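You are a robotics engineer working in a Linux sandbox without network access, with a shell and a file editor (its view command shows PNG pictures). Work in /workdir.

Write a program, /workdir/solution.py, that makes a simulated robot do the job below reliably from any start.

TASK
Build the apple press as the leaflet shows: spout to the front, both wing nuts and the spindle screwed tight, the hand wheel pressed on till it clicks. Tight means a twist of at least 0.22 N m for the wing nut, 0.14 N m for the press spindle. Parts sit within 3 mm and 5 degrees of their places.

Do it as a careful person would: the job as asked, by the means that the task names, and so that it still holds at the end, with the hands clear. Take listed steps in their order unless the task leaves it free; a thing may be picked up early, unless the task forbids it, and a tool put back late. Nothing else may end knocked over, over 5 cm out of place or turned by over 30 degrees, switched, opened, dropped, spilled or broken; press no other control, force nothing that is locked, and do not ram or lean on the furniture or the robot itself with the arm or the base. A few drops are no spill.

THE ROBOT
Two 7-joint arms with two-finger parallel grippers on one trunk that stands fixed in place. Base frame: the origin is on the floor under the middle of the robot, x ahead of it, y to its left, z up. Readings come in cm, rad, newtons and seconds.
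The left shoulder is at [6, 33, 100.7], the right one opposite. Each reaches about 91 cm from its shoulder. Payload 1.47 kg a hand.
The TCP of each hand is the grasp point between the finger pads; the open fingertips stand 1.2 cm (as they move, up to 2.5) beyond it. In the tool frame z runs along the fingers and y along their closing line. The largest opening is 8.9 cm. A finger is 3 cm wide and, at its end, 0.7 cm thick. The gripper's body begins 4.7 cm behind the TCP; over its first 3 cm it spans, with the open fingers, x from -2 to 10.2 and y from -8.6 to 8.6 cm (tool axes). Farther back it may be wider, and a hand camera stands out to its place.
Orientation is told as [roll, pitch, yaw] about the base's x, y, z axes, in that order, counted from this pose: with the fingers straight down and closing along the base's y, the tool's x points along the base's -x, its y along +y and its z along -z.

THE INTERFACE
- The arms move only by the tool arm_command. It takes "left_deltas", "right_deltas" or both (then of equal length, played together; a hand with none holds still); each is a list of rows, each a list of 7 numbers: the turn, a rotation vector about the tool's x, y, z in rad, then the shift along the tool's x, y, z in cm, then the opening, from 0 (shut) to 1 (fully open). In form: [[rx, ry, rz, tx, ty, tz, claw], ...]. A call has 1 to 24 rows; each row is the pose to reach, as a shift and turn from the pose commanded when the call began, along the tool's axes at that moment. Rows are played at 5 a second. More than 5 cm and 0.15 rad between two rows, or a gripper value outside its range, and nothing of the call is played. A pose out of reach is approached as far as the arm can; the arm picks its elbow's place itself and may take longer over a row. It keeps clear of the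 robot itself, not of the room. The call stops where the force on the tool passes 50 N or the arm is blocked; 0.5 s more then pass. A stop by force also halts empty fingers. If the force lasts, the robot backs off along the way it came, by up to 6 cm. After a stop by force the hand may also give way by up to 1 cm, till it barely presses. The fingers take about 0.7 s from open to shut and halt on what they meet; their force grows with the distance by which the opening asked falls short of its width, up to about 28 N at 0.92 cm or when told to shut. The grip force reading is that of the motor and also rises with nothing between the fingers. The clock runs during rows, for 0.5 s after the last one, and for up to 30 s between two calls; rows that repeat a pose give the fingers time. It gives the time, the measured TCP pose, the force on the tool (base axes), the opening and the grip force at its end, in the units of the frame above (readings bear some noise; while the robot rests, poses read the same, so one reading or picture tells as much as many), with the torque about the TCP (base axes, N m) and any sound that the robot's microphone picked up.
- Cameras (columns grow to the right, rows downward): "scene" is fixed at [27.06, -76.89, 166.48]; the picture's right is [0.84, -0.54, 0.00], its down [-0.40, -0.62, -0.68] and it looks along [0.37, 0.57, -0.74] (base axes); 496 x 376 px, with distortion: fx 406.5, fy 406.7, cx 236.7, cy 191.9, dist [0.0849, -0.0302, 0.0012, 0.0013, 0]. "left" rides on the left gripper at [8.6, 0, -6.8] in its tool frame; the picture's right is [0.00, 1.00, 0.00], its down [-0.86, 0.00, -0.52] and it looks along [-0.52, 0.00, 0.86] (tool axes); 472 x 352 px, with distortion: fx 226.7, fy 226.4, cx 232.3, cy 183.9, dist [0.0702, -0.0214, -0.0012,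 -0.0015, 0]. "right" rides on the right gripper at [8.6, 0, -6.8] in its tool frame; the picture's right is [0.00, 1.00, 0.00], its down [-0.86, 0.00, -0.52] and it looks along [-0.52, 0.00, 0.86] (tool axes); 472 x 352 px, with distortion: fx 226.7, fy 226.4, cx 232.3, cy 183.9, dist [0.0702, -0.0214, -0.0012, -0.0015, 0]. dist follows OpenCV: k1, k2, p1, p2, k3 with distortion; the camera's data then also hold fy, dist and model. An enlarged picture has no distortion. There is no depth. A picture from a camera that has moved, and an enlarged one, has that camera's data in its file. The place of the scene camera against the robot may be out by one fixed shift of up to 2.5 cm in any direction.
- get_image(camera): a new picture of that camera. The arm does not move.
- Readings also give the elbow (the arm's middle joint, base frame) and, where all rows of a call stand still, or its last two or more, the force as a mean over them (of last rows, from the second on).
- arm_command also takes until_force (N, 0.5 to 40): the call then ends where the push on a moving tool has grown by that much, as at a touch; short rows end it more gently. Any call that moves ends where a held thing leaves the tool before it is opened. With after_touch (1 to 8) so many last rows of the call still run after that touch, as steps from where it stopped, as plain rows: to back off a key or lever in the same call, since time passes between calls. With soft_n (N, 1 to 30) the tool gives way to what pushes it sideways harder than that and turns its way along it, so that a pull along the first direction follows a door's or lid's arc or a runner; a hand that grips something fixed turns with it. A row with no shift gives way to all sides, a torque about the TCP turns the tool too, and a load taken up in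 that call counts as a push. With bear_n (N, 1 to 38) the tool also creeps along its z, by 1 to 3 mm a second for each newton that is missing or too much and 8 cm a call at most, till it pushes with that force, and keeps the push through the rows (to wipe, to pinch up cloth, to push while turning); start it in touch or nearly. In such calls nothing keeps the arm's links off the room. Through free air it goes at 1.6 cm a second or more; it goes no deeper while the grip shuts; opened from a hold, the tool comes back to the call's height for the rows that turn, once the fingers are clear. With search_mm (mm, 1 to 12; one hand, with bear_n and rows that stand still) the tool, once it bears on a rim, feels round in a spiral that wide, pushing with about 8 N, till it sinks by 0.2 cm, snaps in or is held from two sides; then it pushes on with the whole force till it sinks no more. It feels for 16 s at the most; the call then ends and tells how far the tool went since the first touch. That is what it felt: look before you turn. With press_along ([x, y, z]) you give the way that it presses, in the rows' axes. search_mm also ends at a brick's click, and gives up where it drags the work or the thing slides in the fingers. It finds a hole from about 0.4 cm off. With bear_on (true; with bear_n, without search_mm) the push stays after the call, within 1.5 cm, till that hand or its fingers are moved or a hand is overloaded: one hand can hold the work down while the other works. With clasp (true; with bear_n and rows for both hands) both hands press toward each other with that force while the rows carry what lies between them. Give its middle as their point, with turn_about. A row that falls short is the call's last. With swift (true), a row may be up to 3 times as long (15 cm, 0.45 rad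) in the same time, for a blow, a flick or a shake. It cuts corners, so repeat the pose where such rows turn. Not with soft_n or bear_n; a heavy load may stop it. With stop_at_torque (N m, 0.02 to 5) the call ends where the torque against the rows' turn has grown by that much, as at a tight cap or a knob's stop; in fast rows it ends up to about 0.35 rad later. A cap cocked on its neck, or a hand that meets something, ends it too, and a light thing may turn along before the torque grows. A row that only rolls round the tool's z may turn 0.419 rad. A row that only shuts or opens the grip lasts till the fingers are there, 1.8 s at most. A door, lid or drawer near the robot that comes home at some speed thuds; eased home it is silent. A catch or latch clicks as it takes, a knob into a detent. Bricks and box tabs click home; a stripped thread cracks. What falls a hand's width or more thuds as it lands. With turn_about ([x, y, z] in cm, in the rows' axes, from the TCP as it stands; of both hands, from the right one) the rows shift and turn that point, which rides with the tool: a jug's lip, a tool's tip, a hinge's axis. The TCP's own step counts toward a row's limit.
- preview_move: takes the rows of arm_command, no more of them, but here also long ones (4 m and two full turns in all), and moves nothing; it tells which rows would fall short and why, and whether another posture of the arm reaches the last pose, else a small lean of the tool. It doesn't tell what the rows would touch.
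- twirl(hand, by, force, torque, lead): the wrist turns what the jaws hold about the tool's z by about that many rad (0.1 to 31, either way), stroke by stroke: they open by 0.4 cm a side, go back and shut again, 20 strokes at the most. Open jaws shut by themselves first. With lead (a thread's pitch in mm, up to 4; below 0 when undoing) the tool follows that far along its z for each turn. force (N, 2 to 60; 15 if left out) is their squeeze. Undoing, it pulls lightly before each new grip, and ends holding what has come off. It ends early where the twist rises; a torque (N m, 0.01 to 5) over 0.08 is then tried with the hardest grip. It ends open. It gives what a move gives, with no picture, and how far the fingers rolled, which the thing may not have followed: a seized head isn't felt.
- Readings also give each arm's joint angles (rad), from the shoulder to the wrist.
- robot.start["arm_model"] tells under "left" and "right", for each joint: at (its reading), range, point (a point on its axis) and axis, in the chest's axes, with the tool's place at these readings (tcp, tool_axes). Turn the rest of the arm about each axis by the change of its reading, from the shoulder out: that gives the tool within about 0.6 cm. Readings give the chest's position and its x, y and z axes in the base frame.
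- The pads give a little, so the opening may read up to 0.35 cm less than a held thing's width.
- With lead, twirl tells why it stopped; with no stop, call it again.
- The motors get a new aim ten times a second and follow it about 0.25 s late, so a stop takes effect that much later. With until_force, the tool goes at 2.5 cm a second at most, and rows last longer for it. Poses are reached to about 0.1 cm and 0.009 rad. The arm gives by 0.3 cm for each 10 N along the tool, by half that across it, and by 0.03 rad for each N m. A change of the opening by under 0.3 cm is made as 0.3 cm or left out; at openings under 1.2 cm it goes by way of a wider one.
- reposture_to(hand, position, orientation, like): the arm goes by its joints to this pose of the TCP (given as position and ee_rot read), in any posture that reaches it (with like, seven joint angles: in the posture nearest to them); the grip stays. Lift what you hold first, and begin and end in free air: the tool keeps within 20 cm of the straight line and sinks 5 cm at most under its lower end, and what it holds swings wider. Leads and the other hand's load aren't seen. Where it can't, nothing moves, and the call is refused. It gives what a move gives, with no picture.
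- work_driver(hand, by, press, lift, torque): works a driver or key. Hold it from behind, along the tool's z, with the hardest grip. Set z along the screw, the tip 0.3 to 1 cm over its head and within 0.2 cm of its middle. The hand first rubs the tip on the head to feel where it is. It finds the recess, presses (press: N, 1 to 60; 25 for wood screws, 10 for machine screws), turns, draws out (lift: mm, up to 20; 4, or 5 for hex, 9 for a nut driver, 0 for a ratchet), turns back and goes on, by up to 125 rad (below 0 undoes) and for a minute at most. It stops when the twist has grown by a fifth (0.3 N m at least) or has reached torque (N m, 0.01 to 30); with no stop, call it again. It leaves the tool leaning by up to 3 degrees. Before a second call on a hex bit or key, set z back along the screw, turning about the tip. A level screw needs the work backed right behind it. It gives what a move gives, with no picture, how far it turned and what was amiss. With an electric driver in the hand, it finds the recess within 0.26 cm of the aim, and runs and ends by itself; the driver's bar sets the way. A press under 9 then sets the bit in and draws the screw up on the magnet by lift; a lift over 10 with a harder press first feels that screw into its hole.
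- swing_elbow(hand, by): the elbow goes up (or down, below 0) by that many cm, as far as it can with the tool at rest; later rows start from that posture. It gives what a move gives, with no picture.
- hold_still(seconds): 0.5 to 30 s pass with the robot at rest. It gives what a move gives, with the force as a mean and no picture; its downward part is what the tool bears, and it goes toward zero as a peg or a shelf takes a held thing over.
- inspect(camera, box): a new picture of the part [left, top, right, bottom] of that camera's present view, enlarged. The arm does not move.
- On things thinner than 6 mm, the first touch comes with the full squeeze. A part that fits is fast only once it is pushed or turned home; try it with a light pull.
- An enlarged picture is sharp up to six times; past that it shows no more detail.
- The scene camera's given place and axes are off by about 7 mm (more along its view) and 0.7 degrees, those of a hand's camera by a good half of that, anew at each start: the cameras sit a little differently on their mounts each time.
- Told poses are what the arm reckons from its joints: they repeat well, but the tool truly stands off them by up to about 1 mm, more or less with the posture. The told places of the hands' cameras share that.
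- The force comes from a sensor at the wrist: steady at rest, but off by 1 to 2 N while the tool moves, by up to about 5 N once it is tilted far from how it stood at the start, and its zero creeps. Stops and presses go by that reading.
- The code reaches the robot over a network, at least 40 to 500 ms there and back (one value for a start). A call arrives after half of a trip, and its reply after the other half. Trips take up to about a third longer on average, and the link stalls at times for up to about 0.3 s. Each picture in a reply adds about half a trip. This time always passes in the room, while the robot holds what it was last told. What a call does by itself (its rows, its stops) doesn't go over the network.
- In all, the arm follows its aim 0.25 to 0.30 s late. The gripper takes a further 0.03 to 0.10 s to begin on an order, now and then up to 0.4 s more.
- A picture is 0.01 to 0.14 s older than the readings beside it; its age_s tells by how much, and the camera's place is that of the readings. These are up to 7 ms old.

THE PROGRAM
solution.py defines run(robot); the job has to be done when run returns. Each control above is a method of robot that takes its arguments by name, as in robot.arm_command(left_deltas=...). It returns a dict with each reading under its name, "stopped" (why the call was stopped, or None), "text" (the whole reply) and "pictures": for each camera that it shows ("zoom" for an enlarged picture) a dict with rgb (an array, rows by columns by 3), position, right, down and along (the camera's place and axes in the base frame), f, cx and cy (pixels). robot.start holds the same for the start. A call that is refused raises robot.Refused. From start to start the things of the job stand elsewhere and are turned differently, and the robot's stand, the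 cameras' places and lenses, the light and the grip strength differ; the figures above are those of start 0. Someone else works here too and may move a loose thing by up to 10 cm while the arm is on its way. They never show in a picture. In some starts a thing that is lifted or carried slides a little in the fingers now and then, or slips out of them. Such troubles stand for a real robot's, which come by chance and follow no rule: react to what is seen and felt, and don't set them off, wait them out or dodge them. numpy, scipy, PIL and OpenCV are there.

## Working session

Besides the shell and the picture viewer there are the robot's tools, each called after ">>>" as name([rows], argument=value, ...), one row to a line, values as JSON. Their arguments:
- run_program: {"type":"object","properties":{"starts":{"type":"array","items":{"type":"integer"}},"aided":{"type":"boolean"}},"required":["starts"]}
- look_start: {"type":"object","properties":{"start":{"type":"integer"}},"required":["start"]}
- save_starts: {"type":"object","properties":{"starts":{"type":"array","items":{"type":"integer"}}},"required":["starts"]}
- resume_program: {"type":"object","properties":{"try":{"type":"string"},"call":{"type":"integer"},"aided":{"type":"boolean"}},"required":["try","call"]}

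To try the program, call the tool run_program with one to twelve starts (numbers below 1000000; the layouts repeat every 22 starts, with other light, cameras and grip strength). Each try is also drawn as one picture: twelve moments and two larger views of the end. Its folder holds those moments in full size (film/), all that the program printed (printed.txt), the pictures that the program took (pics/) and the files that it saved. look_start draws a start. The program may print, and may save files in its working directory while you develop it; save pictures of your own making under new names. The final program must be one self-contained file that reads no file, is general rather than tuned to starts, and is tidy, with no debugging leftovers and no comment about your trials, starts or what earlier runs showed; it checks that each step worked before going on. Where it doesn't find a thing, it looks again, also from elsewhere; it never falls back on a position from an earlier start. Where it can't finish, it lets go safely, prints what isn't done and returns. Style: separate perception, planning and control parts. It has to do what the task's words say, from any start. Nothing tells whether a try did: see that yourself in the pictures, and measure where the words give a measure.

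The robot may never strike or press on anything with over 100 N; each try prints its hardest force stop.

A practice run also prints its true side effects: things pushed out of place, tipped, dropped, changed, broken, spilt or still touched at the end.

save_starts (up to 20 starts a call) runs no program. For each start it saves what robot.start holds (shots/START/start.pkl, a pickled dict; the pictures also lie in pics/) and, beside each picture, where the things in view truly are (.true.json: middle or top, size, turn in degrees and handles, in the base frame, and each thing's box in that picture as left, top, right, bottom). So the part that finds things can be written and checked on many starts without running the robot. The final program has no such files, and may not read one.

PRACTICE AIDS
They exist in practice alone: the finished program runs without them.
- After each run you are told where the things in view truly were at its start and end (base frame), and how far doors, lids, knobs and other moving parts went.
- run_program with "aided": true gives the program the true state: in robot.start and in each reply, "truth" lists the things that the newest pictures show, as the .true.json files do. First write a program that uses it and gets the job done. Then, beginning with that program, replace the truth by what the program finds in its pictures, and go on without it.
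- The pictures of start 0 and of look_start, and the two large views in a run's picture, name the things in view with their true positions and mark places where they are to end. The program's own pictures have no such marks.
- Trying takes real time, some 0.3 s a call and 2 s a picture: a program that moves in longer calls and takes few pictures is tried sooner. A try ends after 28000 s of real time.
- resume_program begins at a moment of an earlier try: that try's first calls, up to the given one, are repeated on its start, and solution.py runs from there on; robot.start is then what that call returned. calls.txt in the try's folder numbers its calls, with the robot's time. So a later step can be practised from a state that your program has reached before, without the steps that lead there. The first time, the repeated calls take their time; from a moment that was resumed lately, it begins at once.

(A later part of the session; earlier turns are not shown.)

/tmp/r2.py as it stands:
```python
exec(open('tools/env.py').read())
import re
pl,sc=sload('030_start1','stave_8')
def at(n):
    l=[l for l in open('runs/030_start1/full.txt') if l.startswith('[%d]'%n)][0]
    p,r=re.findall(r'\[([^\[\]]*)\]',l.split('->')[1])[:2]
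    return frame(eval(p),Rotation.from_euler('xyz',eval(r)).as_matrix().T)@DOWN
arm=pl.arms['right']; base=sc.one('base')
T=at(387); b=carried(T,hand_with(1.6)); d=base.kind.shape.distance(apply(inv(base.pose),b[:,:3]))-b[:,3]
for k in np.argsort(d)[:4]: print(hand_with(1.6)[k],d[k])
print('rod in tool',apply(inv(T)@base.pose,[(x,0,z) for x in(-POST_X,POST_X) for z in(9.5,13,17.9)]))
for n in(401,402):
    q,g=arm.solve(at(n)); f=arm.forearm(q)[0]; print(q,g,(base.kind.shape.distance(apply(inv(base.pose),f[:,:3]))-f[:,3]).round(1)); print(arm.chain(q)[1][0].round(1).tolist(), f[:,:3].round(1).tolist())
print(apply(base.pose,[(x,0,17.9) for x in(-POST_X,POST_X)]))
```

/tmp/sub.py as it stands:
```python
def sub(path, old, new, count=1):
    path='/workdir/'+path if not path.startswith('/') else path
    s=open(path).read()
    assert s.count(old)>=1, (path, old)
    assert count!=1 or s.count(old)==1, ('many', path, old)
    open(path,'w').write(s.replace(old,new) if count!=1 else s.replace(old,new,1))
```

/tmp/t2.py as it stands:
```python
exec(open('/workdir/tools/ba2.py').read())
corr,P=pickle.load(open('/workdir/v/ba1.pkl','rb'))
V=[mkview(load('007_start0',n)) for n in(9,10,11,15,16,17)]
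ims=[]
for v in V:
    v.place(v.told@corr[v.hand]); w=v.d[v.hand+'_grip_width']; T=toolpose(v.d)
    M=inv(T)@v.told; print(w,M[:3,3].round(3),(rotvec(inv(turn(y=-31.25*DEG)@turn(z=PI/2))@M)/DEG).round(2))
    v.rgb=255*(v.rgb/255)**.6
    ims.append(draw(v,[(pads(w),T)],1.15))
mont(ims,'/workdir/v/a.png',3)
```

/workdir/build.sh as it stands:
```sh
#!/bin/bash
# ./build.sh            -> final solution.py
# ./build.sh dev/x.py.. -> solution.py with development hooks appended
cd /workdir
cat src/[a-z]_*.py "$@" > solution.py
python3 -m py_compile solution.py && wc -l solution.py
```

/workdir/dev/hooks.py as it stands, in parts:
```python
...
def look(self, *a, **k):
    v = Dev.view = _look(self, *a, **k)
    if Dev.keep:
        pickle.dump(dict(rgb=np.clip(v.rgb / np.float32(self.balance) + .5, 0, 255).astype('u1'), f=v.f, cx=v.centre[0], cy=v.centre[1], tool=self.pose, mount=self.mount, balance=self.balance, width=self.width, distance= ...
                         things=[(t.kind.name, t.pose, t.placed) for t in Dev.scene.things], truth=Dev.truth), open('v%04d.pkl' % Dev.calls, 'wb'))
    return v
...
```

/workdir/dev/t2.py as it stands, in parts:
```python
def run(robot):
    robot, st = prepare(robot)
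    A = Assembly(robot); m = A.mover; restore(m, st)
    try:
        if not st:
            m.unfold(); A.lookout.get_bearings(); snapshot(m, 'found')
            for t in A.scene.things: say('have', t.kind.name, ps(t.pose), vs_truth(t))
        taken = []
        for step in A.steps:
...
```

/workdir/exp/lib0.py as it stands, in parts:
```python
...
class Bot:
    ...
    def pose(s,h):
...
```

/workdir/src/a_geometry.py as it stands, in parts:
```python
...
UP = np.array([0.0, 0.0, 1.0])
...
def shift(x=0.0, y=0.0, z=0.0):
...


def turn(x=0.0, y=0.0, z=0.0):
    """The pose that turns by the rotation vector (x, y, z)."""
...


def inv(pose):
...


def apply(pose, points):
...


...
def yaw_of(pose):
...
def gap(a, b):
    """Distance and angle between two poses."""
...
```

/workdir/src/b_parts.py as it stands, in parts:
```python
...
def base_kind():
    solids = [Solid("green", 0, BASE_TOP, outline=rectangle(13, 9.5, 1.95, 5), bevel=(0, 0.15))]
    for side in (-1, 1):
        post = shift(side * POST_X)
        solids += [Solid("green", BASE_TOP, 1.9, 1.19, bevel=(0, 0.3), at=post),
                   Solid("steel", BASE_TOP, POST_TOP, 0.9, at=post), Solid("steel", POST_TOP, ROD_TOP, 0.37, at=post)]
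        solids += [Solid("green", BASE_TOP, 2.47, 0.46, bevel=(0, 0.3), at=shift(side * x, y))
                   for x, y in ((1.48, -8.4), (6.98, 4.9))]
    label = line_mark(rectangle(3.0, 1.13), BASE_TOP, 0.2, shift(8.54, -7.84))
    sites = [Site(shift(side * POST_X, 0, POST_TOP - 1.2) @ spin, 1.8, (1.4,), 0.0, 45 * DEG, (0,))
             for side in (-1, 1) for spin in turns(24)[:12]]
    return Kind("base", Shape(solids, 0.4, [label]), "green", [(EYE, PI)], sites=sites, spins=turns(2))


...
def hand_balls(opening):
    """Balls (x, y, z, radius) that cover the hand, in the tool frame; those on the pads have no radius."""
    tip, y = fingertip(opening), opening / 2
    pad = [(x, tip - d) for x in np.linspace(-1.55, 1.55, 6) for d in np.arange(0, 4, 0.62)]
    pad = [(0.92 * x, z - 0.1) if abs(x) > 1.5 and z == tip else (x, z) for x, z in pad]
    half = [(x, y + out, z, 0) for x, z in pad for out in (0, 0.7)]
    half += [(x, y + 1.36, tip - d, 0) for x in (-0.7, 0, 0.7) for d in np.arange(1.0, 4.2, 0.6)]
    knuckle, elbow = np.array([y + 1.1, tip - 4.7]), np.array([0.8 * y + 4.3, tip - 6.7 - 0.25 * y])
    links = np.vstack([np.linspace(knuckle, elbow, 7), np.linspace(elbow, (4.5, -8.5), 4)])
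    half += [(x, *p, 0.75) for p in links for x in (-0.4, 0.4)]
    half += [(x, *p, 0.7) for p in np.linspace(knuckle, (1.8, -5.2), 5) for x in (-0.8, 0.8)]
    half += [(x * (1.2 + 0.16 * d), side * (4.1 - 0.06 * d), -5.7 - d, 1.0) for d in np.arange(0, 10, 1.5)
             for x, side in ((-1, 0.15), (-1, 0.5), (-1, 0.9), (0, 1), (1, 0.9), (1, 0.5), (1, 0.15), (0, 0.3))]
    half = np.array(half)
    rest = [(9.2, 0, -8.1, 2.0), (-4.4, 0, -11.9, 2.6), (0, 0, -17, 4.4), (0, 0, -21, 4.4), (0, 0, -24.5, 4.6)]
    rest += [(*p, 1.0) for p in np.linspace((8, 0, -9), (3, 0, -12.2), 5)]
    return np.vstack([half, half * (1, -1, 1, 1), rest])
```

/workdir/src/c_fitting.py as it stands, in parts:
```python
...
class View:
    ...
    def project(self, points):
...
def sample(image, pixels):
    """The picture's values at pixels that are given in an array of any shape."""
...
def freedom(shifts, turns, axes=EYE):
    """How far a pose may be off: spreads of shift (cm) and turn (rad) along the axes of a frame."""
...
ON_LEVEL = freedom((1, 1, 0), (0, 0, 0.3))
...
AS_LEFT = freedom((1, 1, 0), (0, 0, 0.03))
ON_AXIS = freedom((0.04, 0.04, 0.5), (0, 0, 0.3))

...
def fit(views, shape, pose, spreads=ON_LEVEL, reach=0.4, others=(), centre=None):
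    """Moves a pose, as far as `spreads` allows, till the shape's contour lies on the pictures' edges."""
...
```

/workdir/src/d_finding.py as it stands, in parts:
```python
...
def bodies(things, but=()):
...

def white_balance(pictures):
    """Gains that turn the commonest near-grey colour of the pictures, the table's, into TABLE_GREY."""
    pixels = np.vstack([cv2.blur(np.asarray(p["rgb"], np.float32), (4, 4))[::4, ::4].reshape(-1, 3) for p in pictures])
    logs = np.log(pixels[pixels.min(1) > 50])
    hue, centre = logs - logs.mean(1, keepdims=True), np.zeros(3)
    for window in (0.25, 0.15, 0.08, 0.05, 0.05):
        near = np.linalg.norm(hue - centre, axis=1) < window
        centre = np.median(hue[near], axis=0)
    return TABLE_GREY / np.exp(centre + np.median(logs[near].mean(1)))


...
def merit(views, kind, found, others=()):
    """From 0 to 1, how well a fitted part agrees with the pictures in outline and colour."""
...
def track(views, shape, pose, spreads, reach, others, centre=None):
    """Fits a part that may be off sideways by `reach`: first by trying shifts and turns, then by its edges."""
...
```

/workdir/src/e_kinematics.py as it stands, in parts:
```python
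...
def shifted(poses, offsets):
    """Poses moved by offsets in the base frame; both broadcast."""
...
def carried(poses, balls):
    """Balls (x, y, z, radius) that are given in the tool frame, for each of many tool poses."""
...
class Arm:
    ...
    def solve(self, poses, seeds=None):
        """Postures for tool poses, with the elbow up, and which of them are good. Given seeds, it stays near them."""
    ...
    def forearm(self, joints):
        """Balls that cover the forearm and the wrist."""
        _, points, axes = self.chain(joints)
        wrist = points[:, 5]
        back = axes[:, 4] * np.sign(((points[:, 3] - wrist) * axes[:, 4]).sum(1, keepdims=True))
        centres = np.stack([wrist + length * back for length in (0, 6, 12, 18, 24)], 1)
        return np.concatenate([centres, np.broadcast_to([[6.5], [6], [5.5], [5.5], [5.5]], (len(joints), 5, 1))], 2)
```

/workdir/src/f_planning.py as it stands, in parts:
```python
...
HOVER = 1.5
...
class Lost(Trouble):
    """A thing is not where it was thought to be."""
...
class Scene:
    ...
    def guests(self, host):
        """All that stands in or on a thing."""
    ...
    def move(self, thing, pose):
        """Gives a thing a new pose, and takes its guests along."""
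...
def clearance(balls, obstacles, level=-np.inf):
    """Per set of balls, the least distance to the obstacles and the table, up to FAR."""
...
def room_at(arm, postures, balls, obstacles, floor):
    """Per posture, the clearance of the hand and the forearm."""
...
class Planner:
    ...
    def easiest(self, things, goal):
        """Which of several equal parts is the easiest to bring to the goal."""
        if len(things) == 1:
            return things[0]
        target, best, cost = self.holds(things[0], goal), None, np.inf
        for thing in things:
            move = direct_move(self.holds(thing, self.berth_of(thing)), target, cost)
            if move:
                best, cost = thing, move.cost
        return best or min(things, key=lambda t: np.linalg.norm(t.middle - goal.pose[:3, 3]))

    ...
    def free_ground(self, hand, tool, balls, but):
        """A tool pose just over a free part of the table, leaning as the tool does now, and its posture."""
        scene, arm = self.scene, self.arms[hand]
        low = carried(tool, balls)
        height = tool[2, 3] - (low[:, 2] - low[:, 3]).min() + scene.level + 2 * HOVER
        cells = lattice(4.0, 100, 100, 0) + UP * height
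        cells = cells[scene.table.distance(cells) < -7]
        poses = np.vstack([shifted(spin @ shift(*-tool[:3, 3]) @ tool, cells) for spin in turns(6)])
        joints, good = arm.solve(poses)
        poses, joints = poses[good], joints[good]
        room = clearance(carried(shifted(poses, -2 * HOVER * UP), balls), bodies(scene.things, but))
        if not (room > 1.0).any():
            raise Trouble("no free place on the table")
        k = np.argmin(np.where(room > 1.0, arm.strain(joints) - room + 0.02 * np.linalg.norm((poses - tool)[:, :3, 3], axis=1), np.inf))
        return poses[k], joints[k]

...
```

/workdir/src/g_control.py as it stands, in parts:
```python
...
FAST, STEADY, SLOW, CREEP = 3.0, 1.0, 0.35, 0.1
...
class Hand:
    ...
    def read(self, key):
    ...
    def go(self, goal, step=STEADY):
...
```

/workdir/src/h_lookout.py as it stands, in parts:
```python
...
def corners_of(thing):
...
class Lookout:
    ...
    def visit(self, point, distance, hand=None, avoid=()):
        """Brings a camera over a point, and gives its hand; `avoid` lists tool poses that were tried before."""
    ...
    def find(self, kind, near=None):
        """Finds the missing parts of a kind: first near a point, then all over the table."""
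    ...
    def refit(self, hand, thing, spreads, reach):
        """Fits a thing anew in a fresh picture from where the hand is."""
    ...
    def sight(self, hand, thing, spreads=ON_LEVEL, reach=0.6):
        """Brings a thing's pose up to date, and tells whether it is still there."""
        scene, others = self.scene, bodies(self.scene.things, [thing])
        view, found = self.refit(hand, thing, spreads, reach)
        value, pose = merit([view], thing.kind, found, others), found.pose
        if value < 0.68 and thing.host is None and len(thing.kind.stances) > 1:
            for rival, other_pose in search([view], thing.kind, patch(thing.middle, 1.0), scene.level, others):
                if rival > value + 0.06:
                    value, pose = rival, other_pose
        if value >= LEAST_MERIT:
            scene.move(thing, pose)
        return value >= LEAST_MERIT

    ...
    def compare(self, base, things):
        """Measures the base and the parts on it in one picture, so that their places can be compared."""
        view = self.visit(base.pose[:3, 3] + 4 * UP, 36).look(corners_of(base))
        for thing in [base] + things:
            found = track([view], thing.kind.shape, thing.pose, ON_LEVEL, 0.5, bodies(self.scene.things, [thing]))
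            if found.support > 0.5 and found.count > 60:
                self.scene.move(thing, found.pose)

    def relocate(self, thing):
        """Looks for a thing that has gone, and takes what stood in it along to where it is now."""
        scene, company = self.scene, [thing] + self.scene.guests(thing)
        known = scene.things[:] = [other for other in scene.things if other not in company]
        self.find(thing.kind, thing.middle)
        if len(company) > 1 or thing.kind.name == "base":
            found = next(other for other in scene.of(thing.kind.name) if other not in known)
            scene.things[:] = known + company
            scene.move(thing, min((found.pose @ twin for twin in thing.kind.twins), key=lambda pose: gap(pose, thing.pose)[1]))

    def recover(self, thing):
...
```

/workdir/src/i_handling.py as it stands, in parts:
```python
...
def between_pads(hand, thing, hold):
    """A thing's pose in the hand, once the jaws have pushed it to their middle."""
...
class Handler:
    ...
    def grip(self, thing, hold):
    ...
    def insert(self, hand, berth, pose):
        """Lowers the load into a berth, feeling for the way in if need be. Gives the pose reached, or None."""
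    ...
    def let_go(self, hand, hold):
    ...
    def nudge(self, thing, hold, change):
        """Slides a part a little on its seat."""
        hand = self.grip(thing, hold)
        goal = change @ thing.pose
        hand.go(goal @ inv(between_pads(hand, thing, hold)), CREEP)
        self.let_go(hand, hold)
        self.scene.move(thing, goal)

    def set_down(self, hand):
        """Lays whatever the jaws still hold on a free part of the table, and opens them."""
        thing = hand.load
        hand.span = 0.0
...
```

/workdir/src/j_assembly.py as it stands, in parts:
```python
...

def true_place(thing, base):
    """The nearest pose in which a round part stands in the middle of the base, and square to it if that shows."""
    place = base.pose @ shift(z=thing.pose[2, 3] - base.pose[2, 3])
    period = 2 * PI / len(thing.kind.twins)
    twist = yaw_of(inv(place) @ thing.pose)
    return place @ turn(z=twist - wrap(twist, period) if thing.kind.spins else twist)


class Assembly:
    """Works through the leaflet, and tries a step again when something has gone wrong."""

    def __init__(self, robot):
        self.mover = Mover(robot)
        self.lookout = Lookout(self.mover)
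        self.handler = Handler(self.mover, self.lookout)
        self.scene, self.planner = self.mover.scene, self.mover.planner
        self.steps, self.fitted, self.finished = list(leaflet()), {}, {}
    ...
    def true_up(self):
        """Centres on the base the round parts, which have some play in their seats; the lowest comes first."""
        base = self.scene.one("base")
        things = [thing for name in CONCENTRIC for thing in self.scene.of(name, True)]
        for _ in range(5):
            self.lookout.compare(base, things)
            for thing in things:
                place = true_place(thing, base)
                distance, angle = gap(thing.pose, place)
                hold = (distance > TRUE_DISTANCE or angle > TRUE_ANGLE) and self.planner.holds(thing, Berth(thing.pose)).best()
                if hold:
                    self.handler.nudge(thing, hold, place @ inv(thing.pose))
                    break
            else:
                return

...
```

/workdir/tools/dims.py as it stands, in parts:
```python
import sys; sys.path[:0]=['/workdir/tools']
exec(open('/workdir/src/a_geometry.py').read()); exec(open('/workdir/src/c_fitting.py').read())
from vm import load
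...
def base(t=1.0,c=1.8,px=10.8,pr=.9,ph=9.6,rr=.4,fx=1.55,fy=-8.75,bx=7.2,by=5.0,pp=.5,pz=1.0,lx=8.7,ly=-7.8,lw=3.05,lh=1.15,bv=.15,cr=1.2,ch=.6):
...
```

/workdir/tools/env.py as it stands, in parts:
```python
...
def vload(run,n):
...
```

```bash
cd /workdir && python3 - <<'P'
import sys; sys.path.insert(0,'tools')
from sub import sub
sub('src/c_fitting.py','''ON_AXIS = ''','''NEAR_UPRIGHT = freedom((1, 1, 1), (0.02, 0.02, 0.3))
ON_AXIS = ''')
sub('src/h_lookout.py','''        """Measures the base and the parts on it in one picture, so that their places can be compared."""
        view = self.visit(base.pose[:3, 3] + 4 * UP, 36).look(corners_of(base))
        for thing in [base] + things:
            found = track([view], thing.kind.shape, thing.pose, ON_LEVEL, 0.5, bodies(self.scene.things, [thing]))
            if found.support > 0.5 and found.count > 60:
                self.scene.move(thing, found.pose)
''','''        """Measures where parts stand on the base, in a picture whose camera is placed by the base itself."""
        scene, shape = self.scene, base.kind.shape
        view, found = self.refit(self.visit(base.pose[:3, 3] + 4 * UP, 36), base, ON_LEVEL, 0.8)
        found = fit([view], shape, found.pose, NEAR_UPRIGHT, 0.2, bodies(scene.things, [base]))
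        if found.support < 0.4:
            raise Lost(base)
        view.place(base.pose @ inv(found.pose) @ view.pose)
        for thing in things:
            found = track([view], thing.kind.shape, thing.pose, ON_LEVEL, 0.5, bodies(scene.things, [thing]))
            if found.support > 0.45 and found.count > 60:
                scene.move(thing, found.pose)
''')
sub('src/h_lookout.py','''        value, pose = merit([view], thing.kind, found, others), found.pose
''','''        value, pose = max(merit([view], thing.kind, found, others), 1.2 * found.support * bool(scene.guests(thing))), found.pose
''')
sub('src/h_lookout.py','''        self.find(thing.kind, thing.middle)
        if len(company)''','''        try:
            self.find(thing.kind, thing.middle)
        except Trouble:
            scene.things += company if thing.placed or not thing.kind.sites else []
            raise
        if len(company)''')
sub('src/h_lookout.py','''min((found.pose @ twin for twin in thing.kind.twins), key=lambda pose: gap(pose, thing.pose)[1]))''','''nearest_twin(thing.kind, found.pose, thing.pose))''')
sub('src/d_finding.py','''def white_balance(''','''def nearest_twin(kind, pose, other):
    """Of the poses that look the same as a pose, the one that is turned the least against another."""
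    return min((pose @ twin for twin in kind.twins), key=lambda twin: gap(twin, other)[1])


def white_balance(''')
s=open('src/j_assembly.py').read()
a=s.index('def true_place'); b=s.index('class Assembly:')
s=s[:a]+'''def true_place(thing, base):
    """The pose in which a round part stands in the middle of the base, and square to it if that shows."""
    return shift(*base.pose[:2, 3], thing.pose[2, 3]) @ turn(z=yaw_of(base.pose if thing.kind.spins else thing.pose))


'''+s[b:]
open('src/j_assembly.py','w').write(s)
sub('src/j_assembly.py','''            for thing in things:
                place = true_place(thing, base)
''','''            for thing in things:
                thing.pose, place = nearest_twin(thing.kind, thing.pose, base.pose), true_place(thing, base)
''')
sub('src/j_assembly.py','''                thing.pose, place = nearest_twin(thing.kind, thing.pose, base.pose), true_place(thing, base)
''','''                place = true_place(thing, base)
''')
sub('src/i_handling.py','''        """Slides a part a little on its seat."""
        hand = self.grip(thing, hold)
        goal = change @ thing.pose
        hand.go(goal @ inv(between_pads(hand, thing, hold)), CREEP)
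        self.let_go(hand, hold)
        self.scene.move(thing, goal)
''','''        """Slides a part a little on its seat."""
        before = thing.pose
        try:
            hand = self.grip(thing, hold)
            hand.go(change @ thing.pose @ inv(between_pads(hand, thing, hold)), CREEP)
            self.let_go(hand, hold)
            self.scene.move(thing, change @ thing.pose)
        finally:
            thing.pose = nearest_twin(thing.kind, thing.pose, before)
''')
# arm and hand models
sub('src/e_kinematics.py','''        centres = np.stack([wrist + length * back for length in (0, 6, 12, 18, 24)], 1)
        return np.concatenate([centres, np.broadcast_to([[6.5], [6], [5.5], [5.5], [5.5]], (len(joints), 5, 1))], 2)
''','''        centres = [wrist + length * back for length in (12, 18, 24)]
        for side in (-axes[:, 5], axes[:, 5]):
            centres += [wrist + 3.5 * side, wrist + 6 * back + 2.5 * side, (wrist + points[:, 6]) / 2 + side]
        return np.pad(np.stack(centres, 1), ((0, 0), (0, 0), (0, 1)), constant_values=6.0)
''')
sub('src/b_parts.py','''    half = np.array(half)
''','''    half += [(x, side, -5.1, 0.5) for x in (-1.6, 0, 1.6) for side in (0.4, 1.3, 2.2, 3.1)]
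    half = np.array(half)
''')
sub('src/f_planning.py','''        room = clearance(carried(shifted(poses, -2 * HOVER * UP), balls), bodies(scene.things, but))
''','''        lowered, good = arm.solve(shifted(poses, -3 * HOVER * UP), joints)
        room = np.where(good, room_at(arm, lowered, balls, bodies(scene.things, but), -np.inf), 0)
''')
P
python3 /tmp/r2.py | tail -6 | cut -c1-150; python3 - <<'P'
exec(open('/workdir/tools/env.py').read())
v=vload('030',204); base=[t for t in v.things if t.kind.name=='base'][0]; oth=bodies(v.things,[base])
f=fit([v],base.kind.shape,track([v],base.kind.shape,base.pose,ON_LEVEL,.8,oth).pose,NEAR_UPRIGHT,0.2,oth)
ims=[]
for p in((-1.48,-8.4),(1.48,-8.4),(6.98,4.9),(-6.98,4.9)):
    g=np.stack(np.meshgrid(np.linspace(-1.5,1.5,240)+p[0],np.linspace(1.5,-1.5,240)+p[1],2.2),-1)[:,:,0]
    im=np.clip(sample(v.rgb,v.project(apply(f.pose,g)))[:,:,::-1]*2.2,0,255).astype('u1').copy(); cv2.circle(im,(120,120),int(.46*80),(0,0,255),1); ims.append(im)
cv2.imwrite('/workdir/v/m.jpg',np.hstack(ims))
P
```

```text
[[ 0.559  1.409 -0.027  0.611 -0.033  0.357  0.069]] [ True] [ 9.1 14.5 20.1 -1.8  2.7  2.2  5.1  6.3  3.9]
[[6.0, -33.0, 100.7], [6.0, -33.0, 100.7], [30.5, -17.7, 105.4], [31.3, -17.3, 100.2], [60.5, 0.5, 92.4], [60.5, 0.5, 92.4], [70.8, 7.0, 90.6]] [[51.2
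[[ 0.557  1.525 -0.018  0.445 -0.031  0.406  0.057]] [False] [ 8.6 13.8 19.4 -1.7  2.3  2.4  5.2  6.1  4.1]
[[6.0, -33.0, 100.7], [6.0, -33.0, 100.7], [30.8, -17.5, 102.0], [31.1, -17.5, 96.8], [60.5, 0.6, 90.6], [60.5, 0.6, 90.6], [70.8, 7.1, 88.9]] [[51.1,
[[ 65.579  -5.673  91.868]
 [ 66.582 -27.169  91.868]]
```

View /workdir/v/m.jpg

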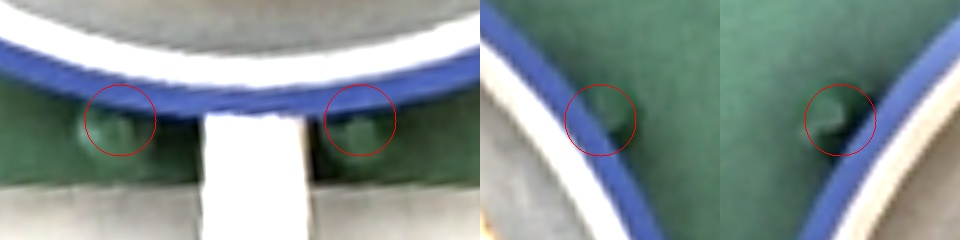

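```bash
cd /workdir && sed -i 's/((1.48, -8.4), (6.98, 4.9))/((1.52, -8.55), (7.1, 4.97))/' src/b_parts.py && ./build.sh dev/hooks.py dev/t2.py
```

```text
2742 solution.py
```

>>> run_program(starts=[4,5,6,7], aided=true)

```text
start 4: the program ran to its end; ended at 2330 s after 684 calls; force stops 0; side effects: none; picture: runs/031_start4/film.png
truly, at the start (base frame, cm): apple press base middle [72.5, -18.5, 82.9], turned 0.0 degrees; juice pan middle [82.3, 7.8, 75.2], turned -96.0 degrees; basket disc middle [79.3, -40.0, 75.6], turned -84.0 degrees; basket stave middle [57.0, 19.8, 78.3], turned -97.0 degrees; basket stave middle [56.5, 15.2, 78.3], turned -97.0 degrees; basket stave middle [55.9, 10.6, 78.3], turned -97.0 degrees; basket stave middle [55.4, 6.1, 78.3], turned -97.0 degrees; basket stave middle [63.4, 19.0, 78.3], turned -97.0 degrees; basket stave middle [62.8, 14.4, 78.3], turned -97.0 degrees; basket stave middle [62.3, 9.9, 78.3], turned -97.0 degrees; basket stave middle [61.7, 5.3, 78.3], turned -97.0 degrees; basket hoop middle [79.2, -60.4, 74.8], turned -108.0 degrees; pressing plate middle [73.3, 29.3, 77.1], turned 94.0 degrees; cross beam middle [52.8, -21.8, 75.6], turned -91.0 degrees; brass spacer middle [61.7, -39.5, 76.0], turned 14.0 degrees; brass spacer middle [65.0, -69.5, 76.0], turned -24.0 degrees
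truly, at the end (base frame, cm): apple press base middle [65.5, -18.5, 82.9], turned -59.0 degrees; juice pan middle [64.2, -19.4, 76.5], turned -58.0 degrees; basket disc middle [65.6, -18.6, 77.3], turned -58.0 degrees; basket stave middle [70.3, -19.7, 80.0], turned 77.0 degrees; basket stave middle [66.7, -13.8, 80.0], turned 167.0 degrees; basket stave middle [60.8, -17.4, 80.0], turned -103.0 degrees; basket stave middle [64.5, -23.3, 80.0], turned 167.0 degrees; basket stave middle [61.4, -21.1, 80.0], turned 122.0 degrees; basket stave middle [69.7, -16.0, 80.0], turned -58.0 degrees; basket stave middle [68.2, -22.8, 80.0], turned -148.0 degrees; basket stave middle [63.0, -14.5, 80.0], turned -148.0 degrees; basket hoop middle [65.6, -18.5, 83.2], turned -59.0 degrees; pressing plate middle [65.6, -18.5, 82.0], turned 49.0 degrees; cross beam middle [65.5, -18.4, 89.1], turned -59.0 degrees; brass spacer middle [60.0, -9.1, 85.5], turned 38.0 degrees; wing nut middle [71.0, -27.8, 91.1], turned -77.0 degrees
first wing nut: the nut is not tight on its seat
first wing nut: the nut stands otherwise than was planned for
undone [] cpu 164

start 5: the program ran to its end; ended at 2282 s after 744 calls; force stops 0; side effects: none; picture: runs/031_start5/film.png
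truly, at the start (base frame, cm): apple press base middle [72.5, -11.3, 82.9], turned -89.0 degrees; juice pan middle [72.6, 17.0, 75.2], turned 172.0 degrees; basket disc middle [85.1, -37.4, 75.6], turned 95.0 degrees; basket stave middle [52.6, 26.3, 78.3], turned -88.0 degrees; basket stave middle [52.7, 21.7, 78.3], turned -88.0 degrees; basket stave middle [52.9, 17.1, 78.3], turned -88.0 degrees; basket stave middle [53.0, 12.5, 78.3], turned -88.0 degrees; basket stave middle [59.0, 26.5, 78.3], turned -88.0 degrees; basket stave middle [59.1, 21.9, 78.3], turned -88.0 degrees; basket stave middle [59.3, 17.3, 78.3], turned -88.0 degrees; basket stave middle [59.4, 12.7, 78.3], turned -88.0 degrees; basket hoop middle [74.2, -55.6, 74.8], turned 110.0 degrees; pressing plate middle [64.9, 37.2, 77.1], turned 67.0 degrees; cross beam middle [58.0, -7.7, 75.6], turned -88.0 degrees; brass spacer middle [52.0, -39.7, 76.0], turned -14.0 degrees; brass spacer middle [72.5, -40.6, 76.0], turned -176.0 degrees
truly, at the end (base frame, cm): apple press base middle [63.7, -8.5, 82.9], turned -84.0 degrees; juice pan middle [62.1, -8.8, 76.5], turned -83.0 degrees; basket disc middle [63.7, -8.7, 77.3], turned 142.0 degrees; basket stave middle [68.5, -8.1, 80.0], turned 97.0 degrees; basket stave middle [67.5, -11.6, 80.0], turned -127.0 degrees; basket stave middle [64.3, -13.5, 80.0], turned -173.0 degrees; basket stave middle [63.0, -3.8, 80.0], turned -173.0 degrees; basket stave middle [58.8, -9.3, 80.0], turned -83.0 degrees; basket stave middle [60.7, -12.6, 80.0], turned -38.0 degrees; basket stave middle [59.7, -5.7, 80.0], turned -128.0 degrees; basket stave middle [66.7, -4.8, 80.0], turned -38.0 degrees; basket hoop middle [63.5, -8.6, 83.2], turned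 97.0 degrees; pressing plate middle [63.8, -8.5, 82.0], turned 43.0 degrees; cross beam middle [63.8, -8.5, 89.1], turned -84.0 degrees; brass spacer middle [65.0, -19.2, 85.5], turned 8.0 degrees; brass spacer middle [62.6, 2.2, 85.5], turned -145.0 degrees
first wing nut: the nut is not tight on its seat
first wing nut: the nut is not where it was
first wing nut: the nut stands otherwise than was planned for
first wing nut: the nut is not where it was
undone [] cpu 199

start 6: the program ran to its end; ended at 2708 s after 1241 calls; force stops 0; side effects: none; picture: runs/031_start6/film.png
truly, at the start (base frame, cm): apple press base middle [72.2, -9.6, 82.9], turned -86.0 degrees; juice pan middle [76.9, 14.5, 75.2], turned -90.0 degrees; basket disc middle [83.0, -32.2, 75.6], turned -93.0 degrees; basket stave middle [54.9, 26.9, 78.3], turned -81.0 degrees; basket stave middle [55.6, 22.3, 78.3], turned -81.0 degrees; basket stave middle [56.3, 17.8, 78.3], turned -81.0 degrees; basket stave middle [57.0, 13.2, 78.3], turned -81.0 degrees; basket stave middle [61.2, 27.9, 78.3], turned -81.0 degrees; basket stave middle [61.9, 23.3, 78.3], turned -81.0 degrees; basket stave middle [62.6, 18.8, 78.3], turned -81.0 degrees; basket stave middle [63.4, 14.2, 78.3], turned -81.0 degrees; basket hoop middle [84.0, -51.3, 74.8], turned 9.0 degrees; pressing plate middle [74.7, 32.1, 77.1], turned -7.0 degrees; cross beam middle [56.2, -10.2, 75.6], turned -89.0 degrees; brass spacer middle [51.2, -23.2, 76.0], turned -159.0 degrees; brass spacer middle [86.6, -22.7, 76.0], turned -73.0 degrees
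truly, at the end (base frame, cm): apple press base middle [65.8, -12.3, 82.9], turned -80.0 degrees; juice pan middle [64.2, -12.5, 76.5], turned -80.0 degrees; basket disc middle [65.9, -12.3, 77.3], turned -80.0 degrees; basket stave middle [69.9, -15.1, 80.0], turned -125.0 degrees; basket stave middle [61.9, -9.4, 80.0], turned -125.0 degrees; basket stave middle [68.7, -8.2, 80.0], turned 145.0 degrees; basket stave middle [66.7, -17.1, 80.0], turned -170.0 degrees; basket stave middle [61.0, -13.1, 80.0], turned -80.0 degrees; basket stave middle [70.7, -11.4, 80.0], turned 100.0 degrees; basket stave middle [63.1, -16.3, 80.0], turned 145.0 degrees; basket stave middle [65.0, -7.4, 80.0], turned -170.0 degrees; basket hoop middle [65.9, -12.3, 83.2], turned 101.0 degrees; pressing plate middle [65.7, -12.4, 82.0], turned -42.0 degrees; cross beam middle [65.8, -12.4, 89.1], turned -80.0 degrees; brass spacer middle [63.9, -1.8, 85.5], turned -147.0 degrees; wing nut middle [67.7, -23.0, 91.1], turned -108.0 degrees
basket hoop: the hoop could not be gripped
spindle: a spindle is missing
spindle: a spindle is missing
spindle: a spindle is missing
spindle: a spindle is missing
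spindle: a spindle is missing
undone ['spindle'] cpu 250

start 7: the program ran to its end; ended at 1955 s after 646 calls; force stops 0; side effects: none; picture: runs/031_start7/film.png
truly, at the start (base frame, cm): apple press base middle [70.8, -16.1, 82.9], turned -86.0 degrees; juice pan middle [74.1, 10.5, 75.2], turned -90.0 degrees; basket disc middle [78.2, -39.4, 75.6], turned -94.0 degrees; basket stave middle [53.8, 21.2, 78.3], turned -90.0 degrees; basket stave middle [53.8, 16.6, 78.3], turned -90.0 degrees; basket stave middle [53.9, 12.0, 78.3], turned -90.0 degrees; basket stave middle [53.9, 7.4, 78.3], turned -90.0 degrees; basket stave middle [60.2, 21.2, 78.3], turned -90.0 degrees; basket stave middle [60.2, 16.6, 78.3], turned -90.0 degrees; basket stave middle [60.3, 12.0, 78.3], turned -90.0 degrees; basket stave middle [60.3, 7.4, 78.3], turned -90.0 degrees; basket hoop middle [85.6, -59.6, 74.8], turned -145.0 degrees; pressing plate middle [73.7, 26.3, 77.1], turned -55.0 degrees; cross beam middle [54.2, -11.7, 75.6], turned -82.0 degrees; brass spacer middle [85.6, -22.7, 76.0], turned 58.0 degrees; brass spacer middle [54.3, -27.6, 76.0], turned 97.0 degrees
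truly, at the end (base frame, cm): apple press base middle [65.8, -15.4, 82.9], turned -74.0 degrees; juice pan middle [64.6, -15.8, 76.5], turned -74.0 degrees; basket disc middle [66.2, -15.4, 77.3], turned -74.0 degrees; basket stave middle [70.4, -17.8, 80.0], turned -119.0 degrees; basket stave middle [68.6, -11.1, 80.0], turned 151.0 degrees; basket stave middle [61.9, -13.0, 80.0], turned -119.0 degrees; basket stave middle [63.8, -19.7, 80.0], turned 151.0 degrees; basket stave middle [61.4, -16.8, 80.0], turned 106.0 degrees; basket stave middle [70.9, -14.1, 80.0], turned 106.0 degrees; basket stave middle [67.5, -20.1, 80.0], turned -164.0 degrees; basket stave middle [64.9, -10.7, 80.0], turned -164.0 degrees; basket hoop middle [66.1, -15.4, 83.2], turned -75.0 degrees; pressing plate middle [65.9, -15.5, 82.0], turned -100.0 degrees; cross beam middle [65.9, -15.5, 89.1], turned -74.0 degrees; brass spacer middle [68.8, -25.8, 85.5], turned 73.0 degrees; brass spacer middle [63.0, -5.1, 85.5], turned 53.0 degrees
undone [] cpu 167
```

```bash
cd /workdir; cat > sm <<'P'
#!/bin/bash
# sm RUN: short summary of each start
for d in /workdir/runs/$1*; do echo "== $(basename $d)"; grep -h "leant\|stops so far\|crack\|REFUSED" $d/log.txt | cut -c1-140 | head -5; echo "nudges $(grep -c '] nudge' $d/log.txt) seeks $(grep -c '] seek' $d/log.txt) tight $(grep -c 'torque asked' $d/log.txt) snap $(grep -c 'heard: snap' $d/log.txt)"; grep "] compare" $d/log.txt | tail -1 | tr -s ' ' | sed 's/\[ /[/g; s/ \]/]/g' | cut -c1-220; done
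P
chmod +x sm; ./sm 031
```

```text
== 031_start4
nudges 1 seeks 1 tight 4 snap 1
[460] compare pan [0.1 0.05] y1.2 true [0.07 0.02]; disc [0.14 0.05] y1.4 true [0.14 0.03]; hoop [0.04 0.08] y-0.3 true [0.05 0.09]; plate [0.08 0.11] y-0.0 true [0.05 0.09]
== 031_start5
nudges 4 seeks 0 tight 3 snap 1
[468] compare pan [0.1 -0.05] y0.7 true [0.1 -0.02]; disc [0.14 -0.06] y1.1 true [0.19 -0.12]; hoop [0.1 -0.03] y1.4 true [0.18 -0.22]; plate [0.01 0.05] y0.0 true [0.01 0.1]
== 031_start6
nudges 2 seeks 0 tight 2 snap 0
[576] compare pan [-0.07 0.04] y-0.2 true [-0.08 -0.01]; disc [-0.02 -0.02] y-0.8 true [-0.08 0.12]; hoop [-0.03 0.08] y0.6 true [0.02 0.1]; plate [0.02 -0.1] y-0.0 true [0.08 -0.12]
== 031_start7
nudges 3 seeks 4 tight 3 snap 1
[443] compare pan [0.03 0.3] y-0.0 true [0.05 0.34]; disc [0.1 0.32] y0.2 true [0.11 0.38]; hoop [0.01 -0.13] y0.2 true [-0.03 -0.1]; plate [0.05 -0.05] y-0.0 true [0.1 -0.03]
```

```bash
cd /workdir && f() { W=175 ./lg "$@" | grep -v "SNAPSHOT\|fit_part" | sed "s/{'until_force': \([0-9.]*\)} -> stopped in row/uf\1 row/; s/ (\(right\|left\) hand)//; s/{'hand.*'torque': //; s/'press_along.*-> the//"; }; declare -f f > tools/f.sh; f 031_start7 | grep "compare\|nudge\|seek\|=====\|bear_n" | cut -c1-175 | head -40; f 031_start7 425 443 | grep -v compare
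```

```text
[92] ===== base within reach cpu 47
[142] ===== juice pan cpu 53
[172] compare pan [0.09 0.13] y-0.1 true [0.09 0.12]
[181] nudge pan right w0.5
[184] compare pan [0.01 0.04] y-0.0 true [-0.03 0.05]
[184] ===== basket disc cpu 59
[205] compare pan [0. 0.04] y-0.1 true [-0.03 0.05]; disc [0.03 0.12] y-0.5 true [0.06 0.19]
[205] ===== stave 1 cpu 63
[223] {'bear_n': 8.0, 'search_mm': 3,  right tool went since the first touch: [-0.49, -0
[223] seek [64.33 -10.72 76.35] y15.2 t0.4[0. 0.7 0.2] [-0.07 0.02 -0.03]
[227] ===== stave 2 cpu 69
[246] ===== stave 3 cpu 72
[266] ===== stave 4 cpu 79
[286] ===== stave 5 cpu 82
[306] ===== stave 6 cpu 87
[326] ===== stave 7 cpu 92
[345] ===== stave 8 cpu 97
[371] {'bear_n': 8.0, 'search_mm': 3,  left tool went since the first touch: [-0.21, 0.43
[371] seek [61.24 -16.12 76.34] y104.6 t0.3[-0.2 0.3 -0.1] [-0.04 0. 0.]
[375] ===== basket hoop cpu 102
[400] compare pan [0.02 0.28] y0.0 true [0.05 0.34]; disc [0.11 0.41] y-0.6 true [0.11 0.38]; hoop [0.16 0.4] y-1.2 true [0.23 0.45]
[408] nudge hoop right w1.6
[410] compare pan [0.01 0.29] y0.1 true [0.05 0.34]; disc [0.08 0.29] y-0.1 true [0.11 0.38]; hoop [0.05 0.39] y0.3 true [0.11 0.38]
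[418] nudge hoop right w1.6
[420] compare pan [0.02 0.29] y0.1 true [0.05 0.34]; disc [0.09 0.3] y-0.3 true [0.11 0.38]; hoop [-0.01 0.12] y-0.4 true [0.03 0.1]
[420] ===== pressing plate cpu 126
[443] compare pan [0.03 0.3] y-0.0 true [0.05 0.34]; disc [0.1 0.32] y0.2 true [0.11 0.38]; hoop [0.01 -0.13] y0.2 true [-0.03 -0.1]; plate [0.05 -0.05] y-0.0 true [0.1 -0.03]
[443] ===== first spacer cpu 136
[464] ===== second spacer cpu 146
[482] ===== cross beam cpu 149
[506] ===== first wing nut cpu 151
[526] {'bear_n': 8.0, 'search_mm': 3,  right tool went since the first touch: [-0.03,
[526] seek [63.02 -5.09 90.64] y-74.8 t1.3[0.1 -0.5 0.9] [0.1 -0.02 -0.03]
[547] ===== second wing nut cpu 155
[566] {'bear_n': 8.0, 'search_mm': 3,  right tool went since the first touch: [-0.05, 
[566] seek [68.85 -25.98 90.61] y-74.5 t0.8[0.1 -0.7 1.4] [-0.04 -0.02 -0.01]
[587] ===== spindle cpu 159
[620] ===== hand wheel cpu 163
[426] refit plate sup 0.91 n307 [-0.043 -0.044 0.] [-0. -0. 0.17] err [0.01 0.03 -0.] yaw 55.3 
[431] grasp plate sup 0.84 n242 tool-frame [0.013 -0.002 0.001] [0. 0.11 0.03] w 3.13 err [-0.04 0.06 0.05] yaw 55.3 
[434] grasp plate sup 0.87 n238 tool-frame [0.012 -0.004 0.001] [0. 0.09 0.02] w 3.13 err [0.03 -0. 0.02] yaw 55.5 
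[435] refit base sup 0.72 n436 [-0.147 0.018 0.014] [0. 0. 0.11] err [0.08 -0.04 0.06] yaw -0.4 
[438] uf5.0 row 12: TOUCH
[438] lower plate proud 0.02 [0.002 -0.054 0.016] [-0.2 -0.17 -0.11] [-0.6 0.3 -0.2] [-0.01 -0.16 0.03] err [0.07 0.02 0.01] yaw 55.5 
[441] refit plate sup 0.82 n282 [-0.029 -0.043 0.] [0. -0. 0.01] err [0.05 0.02 -0.] yaw 25.6 
[443] refit base sup 0.69 n680 [0.036 0.043 0.] [0. 0. 0.18] err [0.12 0.01 0.06] yaw -0.2 
[443] ===== first spacer cpu 136
[443] routable spacer c0.7 right w2.2 t8>8 [54.45 -27.73 74.] y0.4 t0.0 -> [62.98 -5.07 83.51] y-44.4 t0.0 base
```

```bash
cd /workdir && . tools/f.sh; f 031_start7 205 227 | tail -12;  f 031_start7 355 375; grep "bear_n" runs/031_start*/log.txt | sed "s/{'bear.*since the first touch//" | cut -c1-200
```

```text
[209] refit stave sup 0.99 n105 [-0.012 -0.066 0.] [0. -0. -0.15] err [0.08 -0.09 0.05] yaw 0.1 
[214] grasp stave sup 0.98 n81 tool-frame [0.006 -0.022 0.001] [0.07 0.02 0.2] w 0.8 err [0.13 -0.05 0.05] yaw -0.0 
[218] grasp stave sup 0.65 n79 tool-frame [-0.145 0.005 0.369] [-0.03 0.01 -0.04] w 0.8 err [0.03 -0.11 0.01] yaw 0.1 (true tilt 2)
[219] refit disc sup 0.93 n352 [-0.058 -0.054 0.004] [0. 0. 0.16] err [0.1 -0.1 -0.01] yaw 0.2 
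[221] uf5.0 row 9: TOUCH
[222] uf5.0 row 6: TOUCH
[222] lower stave proud 1.21 [0.067 0.06 1.208] [-0.02 -0.16 -0.09] [0.1 -0.1 0.6] [0.01 0.02 0.02] err [0.07 -0.01 0.05] yaw 0.1 (true tilt 2)
[223] {'bear_n': 8.0, 'search_mm': 3,  right tool went since the first touch: [-0.49, -0
[223] seek [64.33 -10.72 76.35] y15.2 t0.4[0. 0.7 0.2] [-0.07 0.02 -0.03]
[227] refit stave sup 0.92 n105 [0.162 0.043 0.] [0. -0. -0.25] err [0.07 -0.13 -0.06] yaw -0.0 
[227] ===== stave 2 cpu 69
[227] routable stave c1.0 right w0.8 t22>23 [60.36 11.93 74.6] y89.6 t0.0 -> [67.38 -20.23 76.29] y15.2 t0.0 disc
[358] grasp stave sup 0.92 n80 tool-frame [0.005 0.021 0.] [-0.1 0.01 -0.11] w 0.8 err [0.03 0.05 0.01] yaw 0.3 
[366] grasp stave sup 0.78 n62 tool-frame [-0.12 -0.006 0.435] [0.05 -0.02 -0.09] w 0.8 err [-0.06 0.15 -0.] yaw -0.2 (true tilt 2)
[367] refit disc sup 0.74 n213 [-0.026 0.095 0.009] [-0. -0. 0.01] err [0.05 0.06 -0.01] yaw -0.3 
[369] uf5.0 row 11: TOUCH
[370] uf5.0 row 6: TOUCH
[370] lower stave proud 1.15 [0.059 0.002 1.145] [0.16 0.09 0.11] [0.1 0.3 0.1] [-0.08 0. -0.01] err [-0.02 0.11 -0.01] yaw -0.2 (true tilt 2)
[371] {'bear_n': 8.0, 'search_mm': 3,  left tool went since the first touch: [-0.21, 0.43
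[371] seek [61.24 -16.12 76.34] y104.6 t0.3[-0.2 0.3 -0.1] [-0.04 0. 0.]
[375] refit stave sup 0.92 n93 [0.03 -0.152 0.] [-0. 0. 0.21] err [0.04 0.06 0.04] yaw -0.1 
[375] ===== basket hoop cpu 102
[375] routable hoop c4.7 right w1.6 t22>23 [85.8 -59.66 74.] y35.5 t0.0 -> [66.15 -15.34 82.39] y104.7 t0.0 disc
runs/031_start4/log.txt:[596] arm_command : [0.0, -0.01, -0.02] | stopped in row 3 (right hand): it sank and bears again, or is held from two sides; the commanded pose is now the measured one
runs/031_start7/log.txt:[223] arm_command : [-0.49, -0.01, -1.14] | stopped in row 3 (right hand): it sank and bears again, or is held from two sides; the commanded pose is now the measured one
runs/031_start7/log.txt:[371] arm_command : [-0.21, 0.43, -1.12] | stopped in row 3 (left hand): it sank and bears again, or is held from two sides; the commanded pose is now the measured one
runs/031_start7/log.txt:[526] arm_command : [-0.03, -0.01, -0.01] | stopped in row 3 (right hand): it sank and bears again, or is held from two sides; the commanded pose is now the measured one
runs/031_start7/log.txt:[566] arm_command : [-0.05, -0.01, -1.02] | stopped in row 3 (right hand): it sank and bears again, or is held from two sides; the commanded pose is now the measured one
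```

```bash
cd /workdir && . tools/f.sh; grep -n "=====.*nut\|TROUBLE" runs/031_start4/log.txt | cut -c1-60; f 031_start4 520 575 | head -42
```

```text
303:[528] ===== first wing nut cpu 136
329:[568] TROUBLE Trouble('the nut is not tight on its seat'
330:[568] ===== first wing nut cpu 140
333:[571] TROUBLE Trouble('the nut stands otherwise than was
334:[571] ===== first wing nut cpu 140
340:[579] ===== second wing nut cpu 141
[521] grasp beam sup 0.89 n165 tool-frame [-0.003 -0. 0.] [-0. 0.02 -0.01] w 3.39 err [0.01 0.01 -0.02] yaw 0.2 
[522] refit base sup 0.70 n217 [0.006 -0.017 -0.005] [0. 0. 0.] err [0.01 0.02 0.04] yaw -0.2 
[525] uf5.0 row 10: TOUCH
[525] lower beam proud 0.02 [0.03 0.011 0.018] [-0.21 -0.14 -0.03] [0.4 -0.2 -3.1] [-0.25 0.02 -0.14] err [0.04 -0.06 0.01] yaw -0.2 
[528] refit beam sup 0.86 n228 [0.021 0.043 0.] [0. -0. 0.01] err [0.04 -0.03 -0.01] yaw -0.2 
[528] ===== first wing nut cpu 136
[528] routable nut c0.0 right w4.5 t0>0 [66.47 -42.83 73.99] y-98.1 t0.0 -> [60. -9.23 90.64] y-59.2 t0.0 base
[533] refit nut sup 0.88 n287 [-0.056 0.012 0.] [-0. 0. 0.84] 
[538] grasp nut sup 0.93 n278 tool-frame [-0.022 0.004 -0.] [0. -0.02 -0.09] w 4.56 
[542] grasp nut sup 0.93 n278 tool-frame [-0.002 -0. -0.] [0.01 0. -0.1] w 4.56 
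[543] refit base sup 0.63 n260 [-0.02 -0.045 0.006] [0. 0. -0.09] err [-0.01 -0.02 0.05] yaw -0.3 
[545] uf5.0 row 18: TOUCH
[545] lower nut proud 0.00 [-0.068 0.046 0.001] [0.04 -0.16 0.4] [1.2 -0.1 0.8] [0.08 0.17 0.02] 
[548] refit nut sup 0.92 n280 [-0.056 0.051 0.] [0. 0. 0.28] 
[550] refit nut sup 0.91 n281 [0.002 0.006 0.005] [-0. -0. 0.11] 
[553] twirl 0.32} -> fingers rolled: 12.566 | strokes: 6
[554] refit nut sup 0.91 n278 [0.012 -0.012 -0.197] [0. 0. 0.31] 
[556] twirl 0.32} -> fingers rolled: 12.566 | strokes: 6
[557] refit nut sup 0.89 n269 [0.012 -0.015 -0.028] [0. 0. 0.46] 
[559] twirl 0.32} -> fingers rolled: 12.566 | strokes: 6
[560] refit nut sup 0.85 n262 [-0.006 0.02 -0.104] [0. 0. -0.11] 
[562] twirl 0.32} -> fingers rolled: 1.082 | strokes: 2 | stopped: the grip shut on nothing
[563] refit nut sup 0.77 n153 [-0.001 -0. 0.05] [0. 0. -5.53] 
[565] twirl 0.32} -> fingers rolled: 2.426 | strokes: 3 | stopped: the twist at the wrist rose to the torqu
[566] refit nut sup 0.42 n280 [0.086 -0.316 -0.005] [0. 0. -6.34] 
[566] sight NOT SEEN nut
[568] TROUBLE Trouble('the nut is not tight on its seat') ['work_on:2705', 'work_on:2513', 'screw:2380']
[568] ===== first wing nut cpu 140
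[571] refit nut sup 0.44 n283 [-0.08 0.236 -0.004] [0. 0. -6.11] 
[571] TROUBLE Trouble('the nut stands otherwise than was planned for') ['work_on:2705', 'work_on:2513', 'screw:2368', 'reach_for:2228']
[571] ===== first wing nut cpu 140
[573] refit nut sup 0.42 n282 [0.073 -0.003 -0.] [-0. -0. 5.91] 
```

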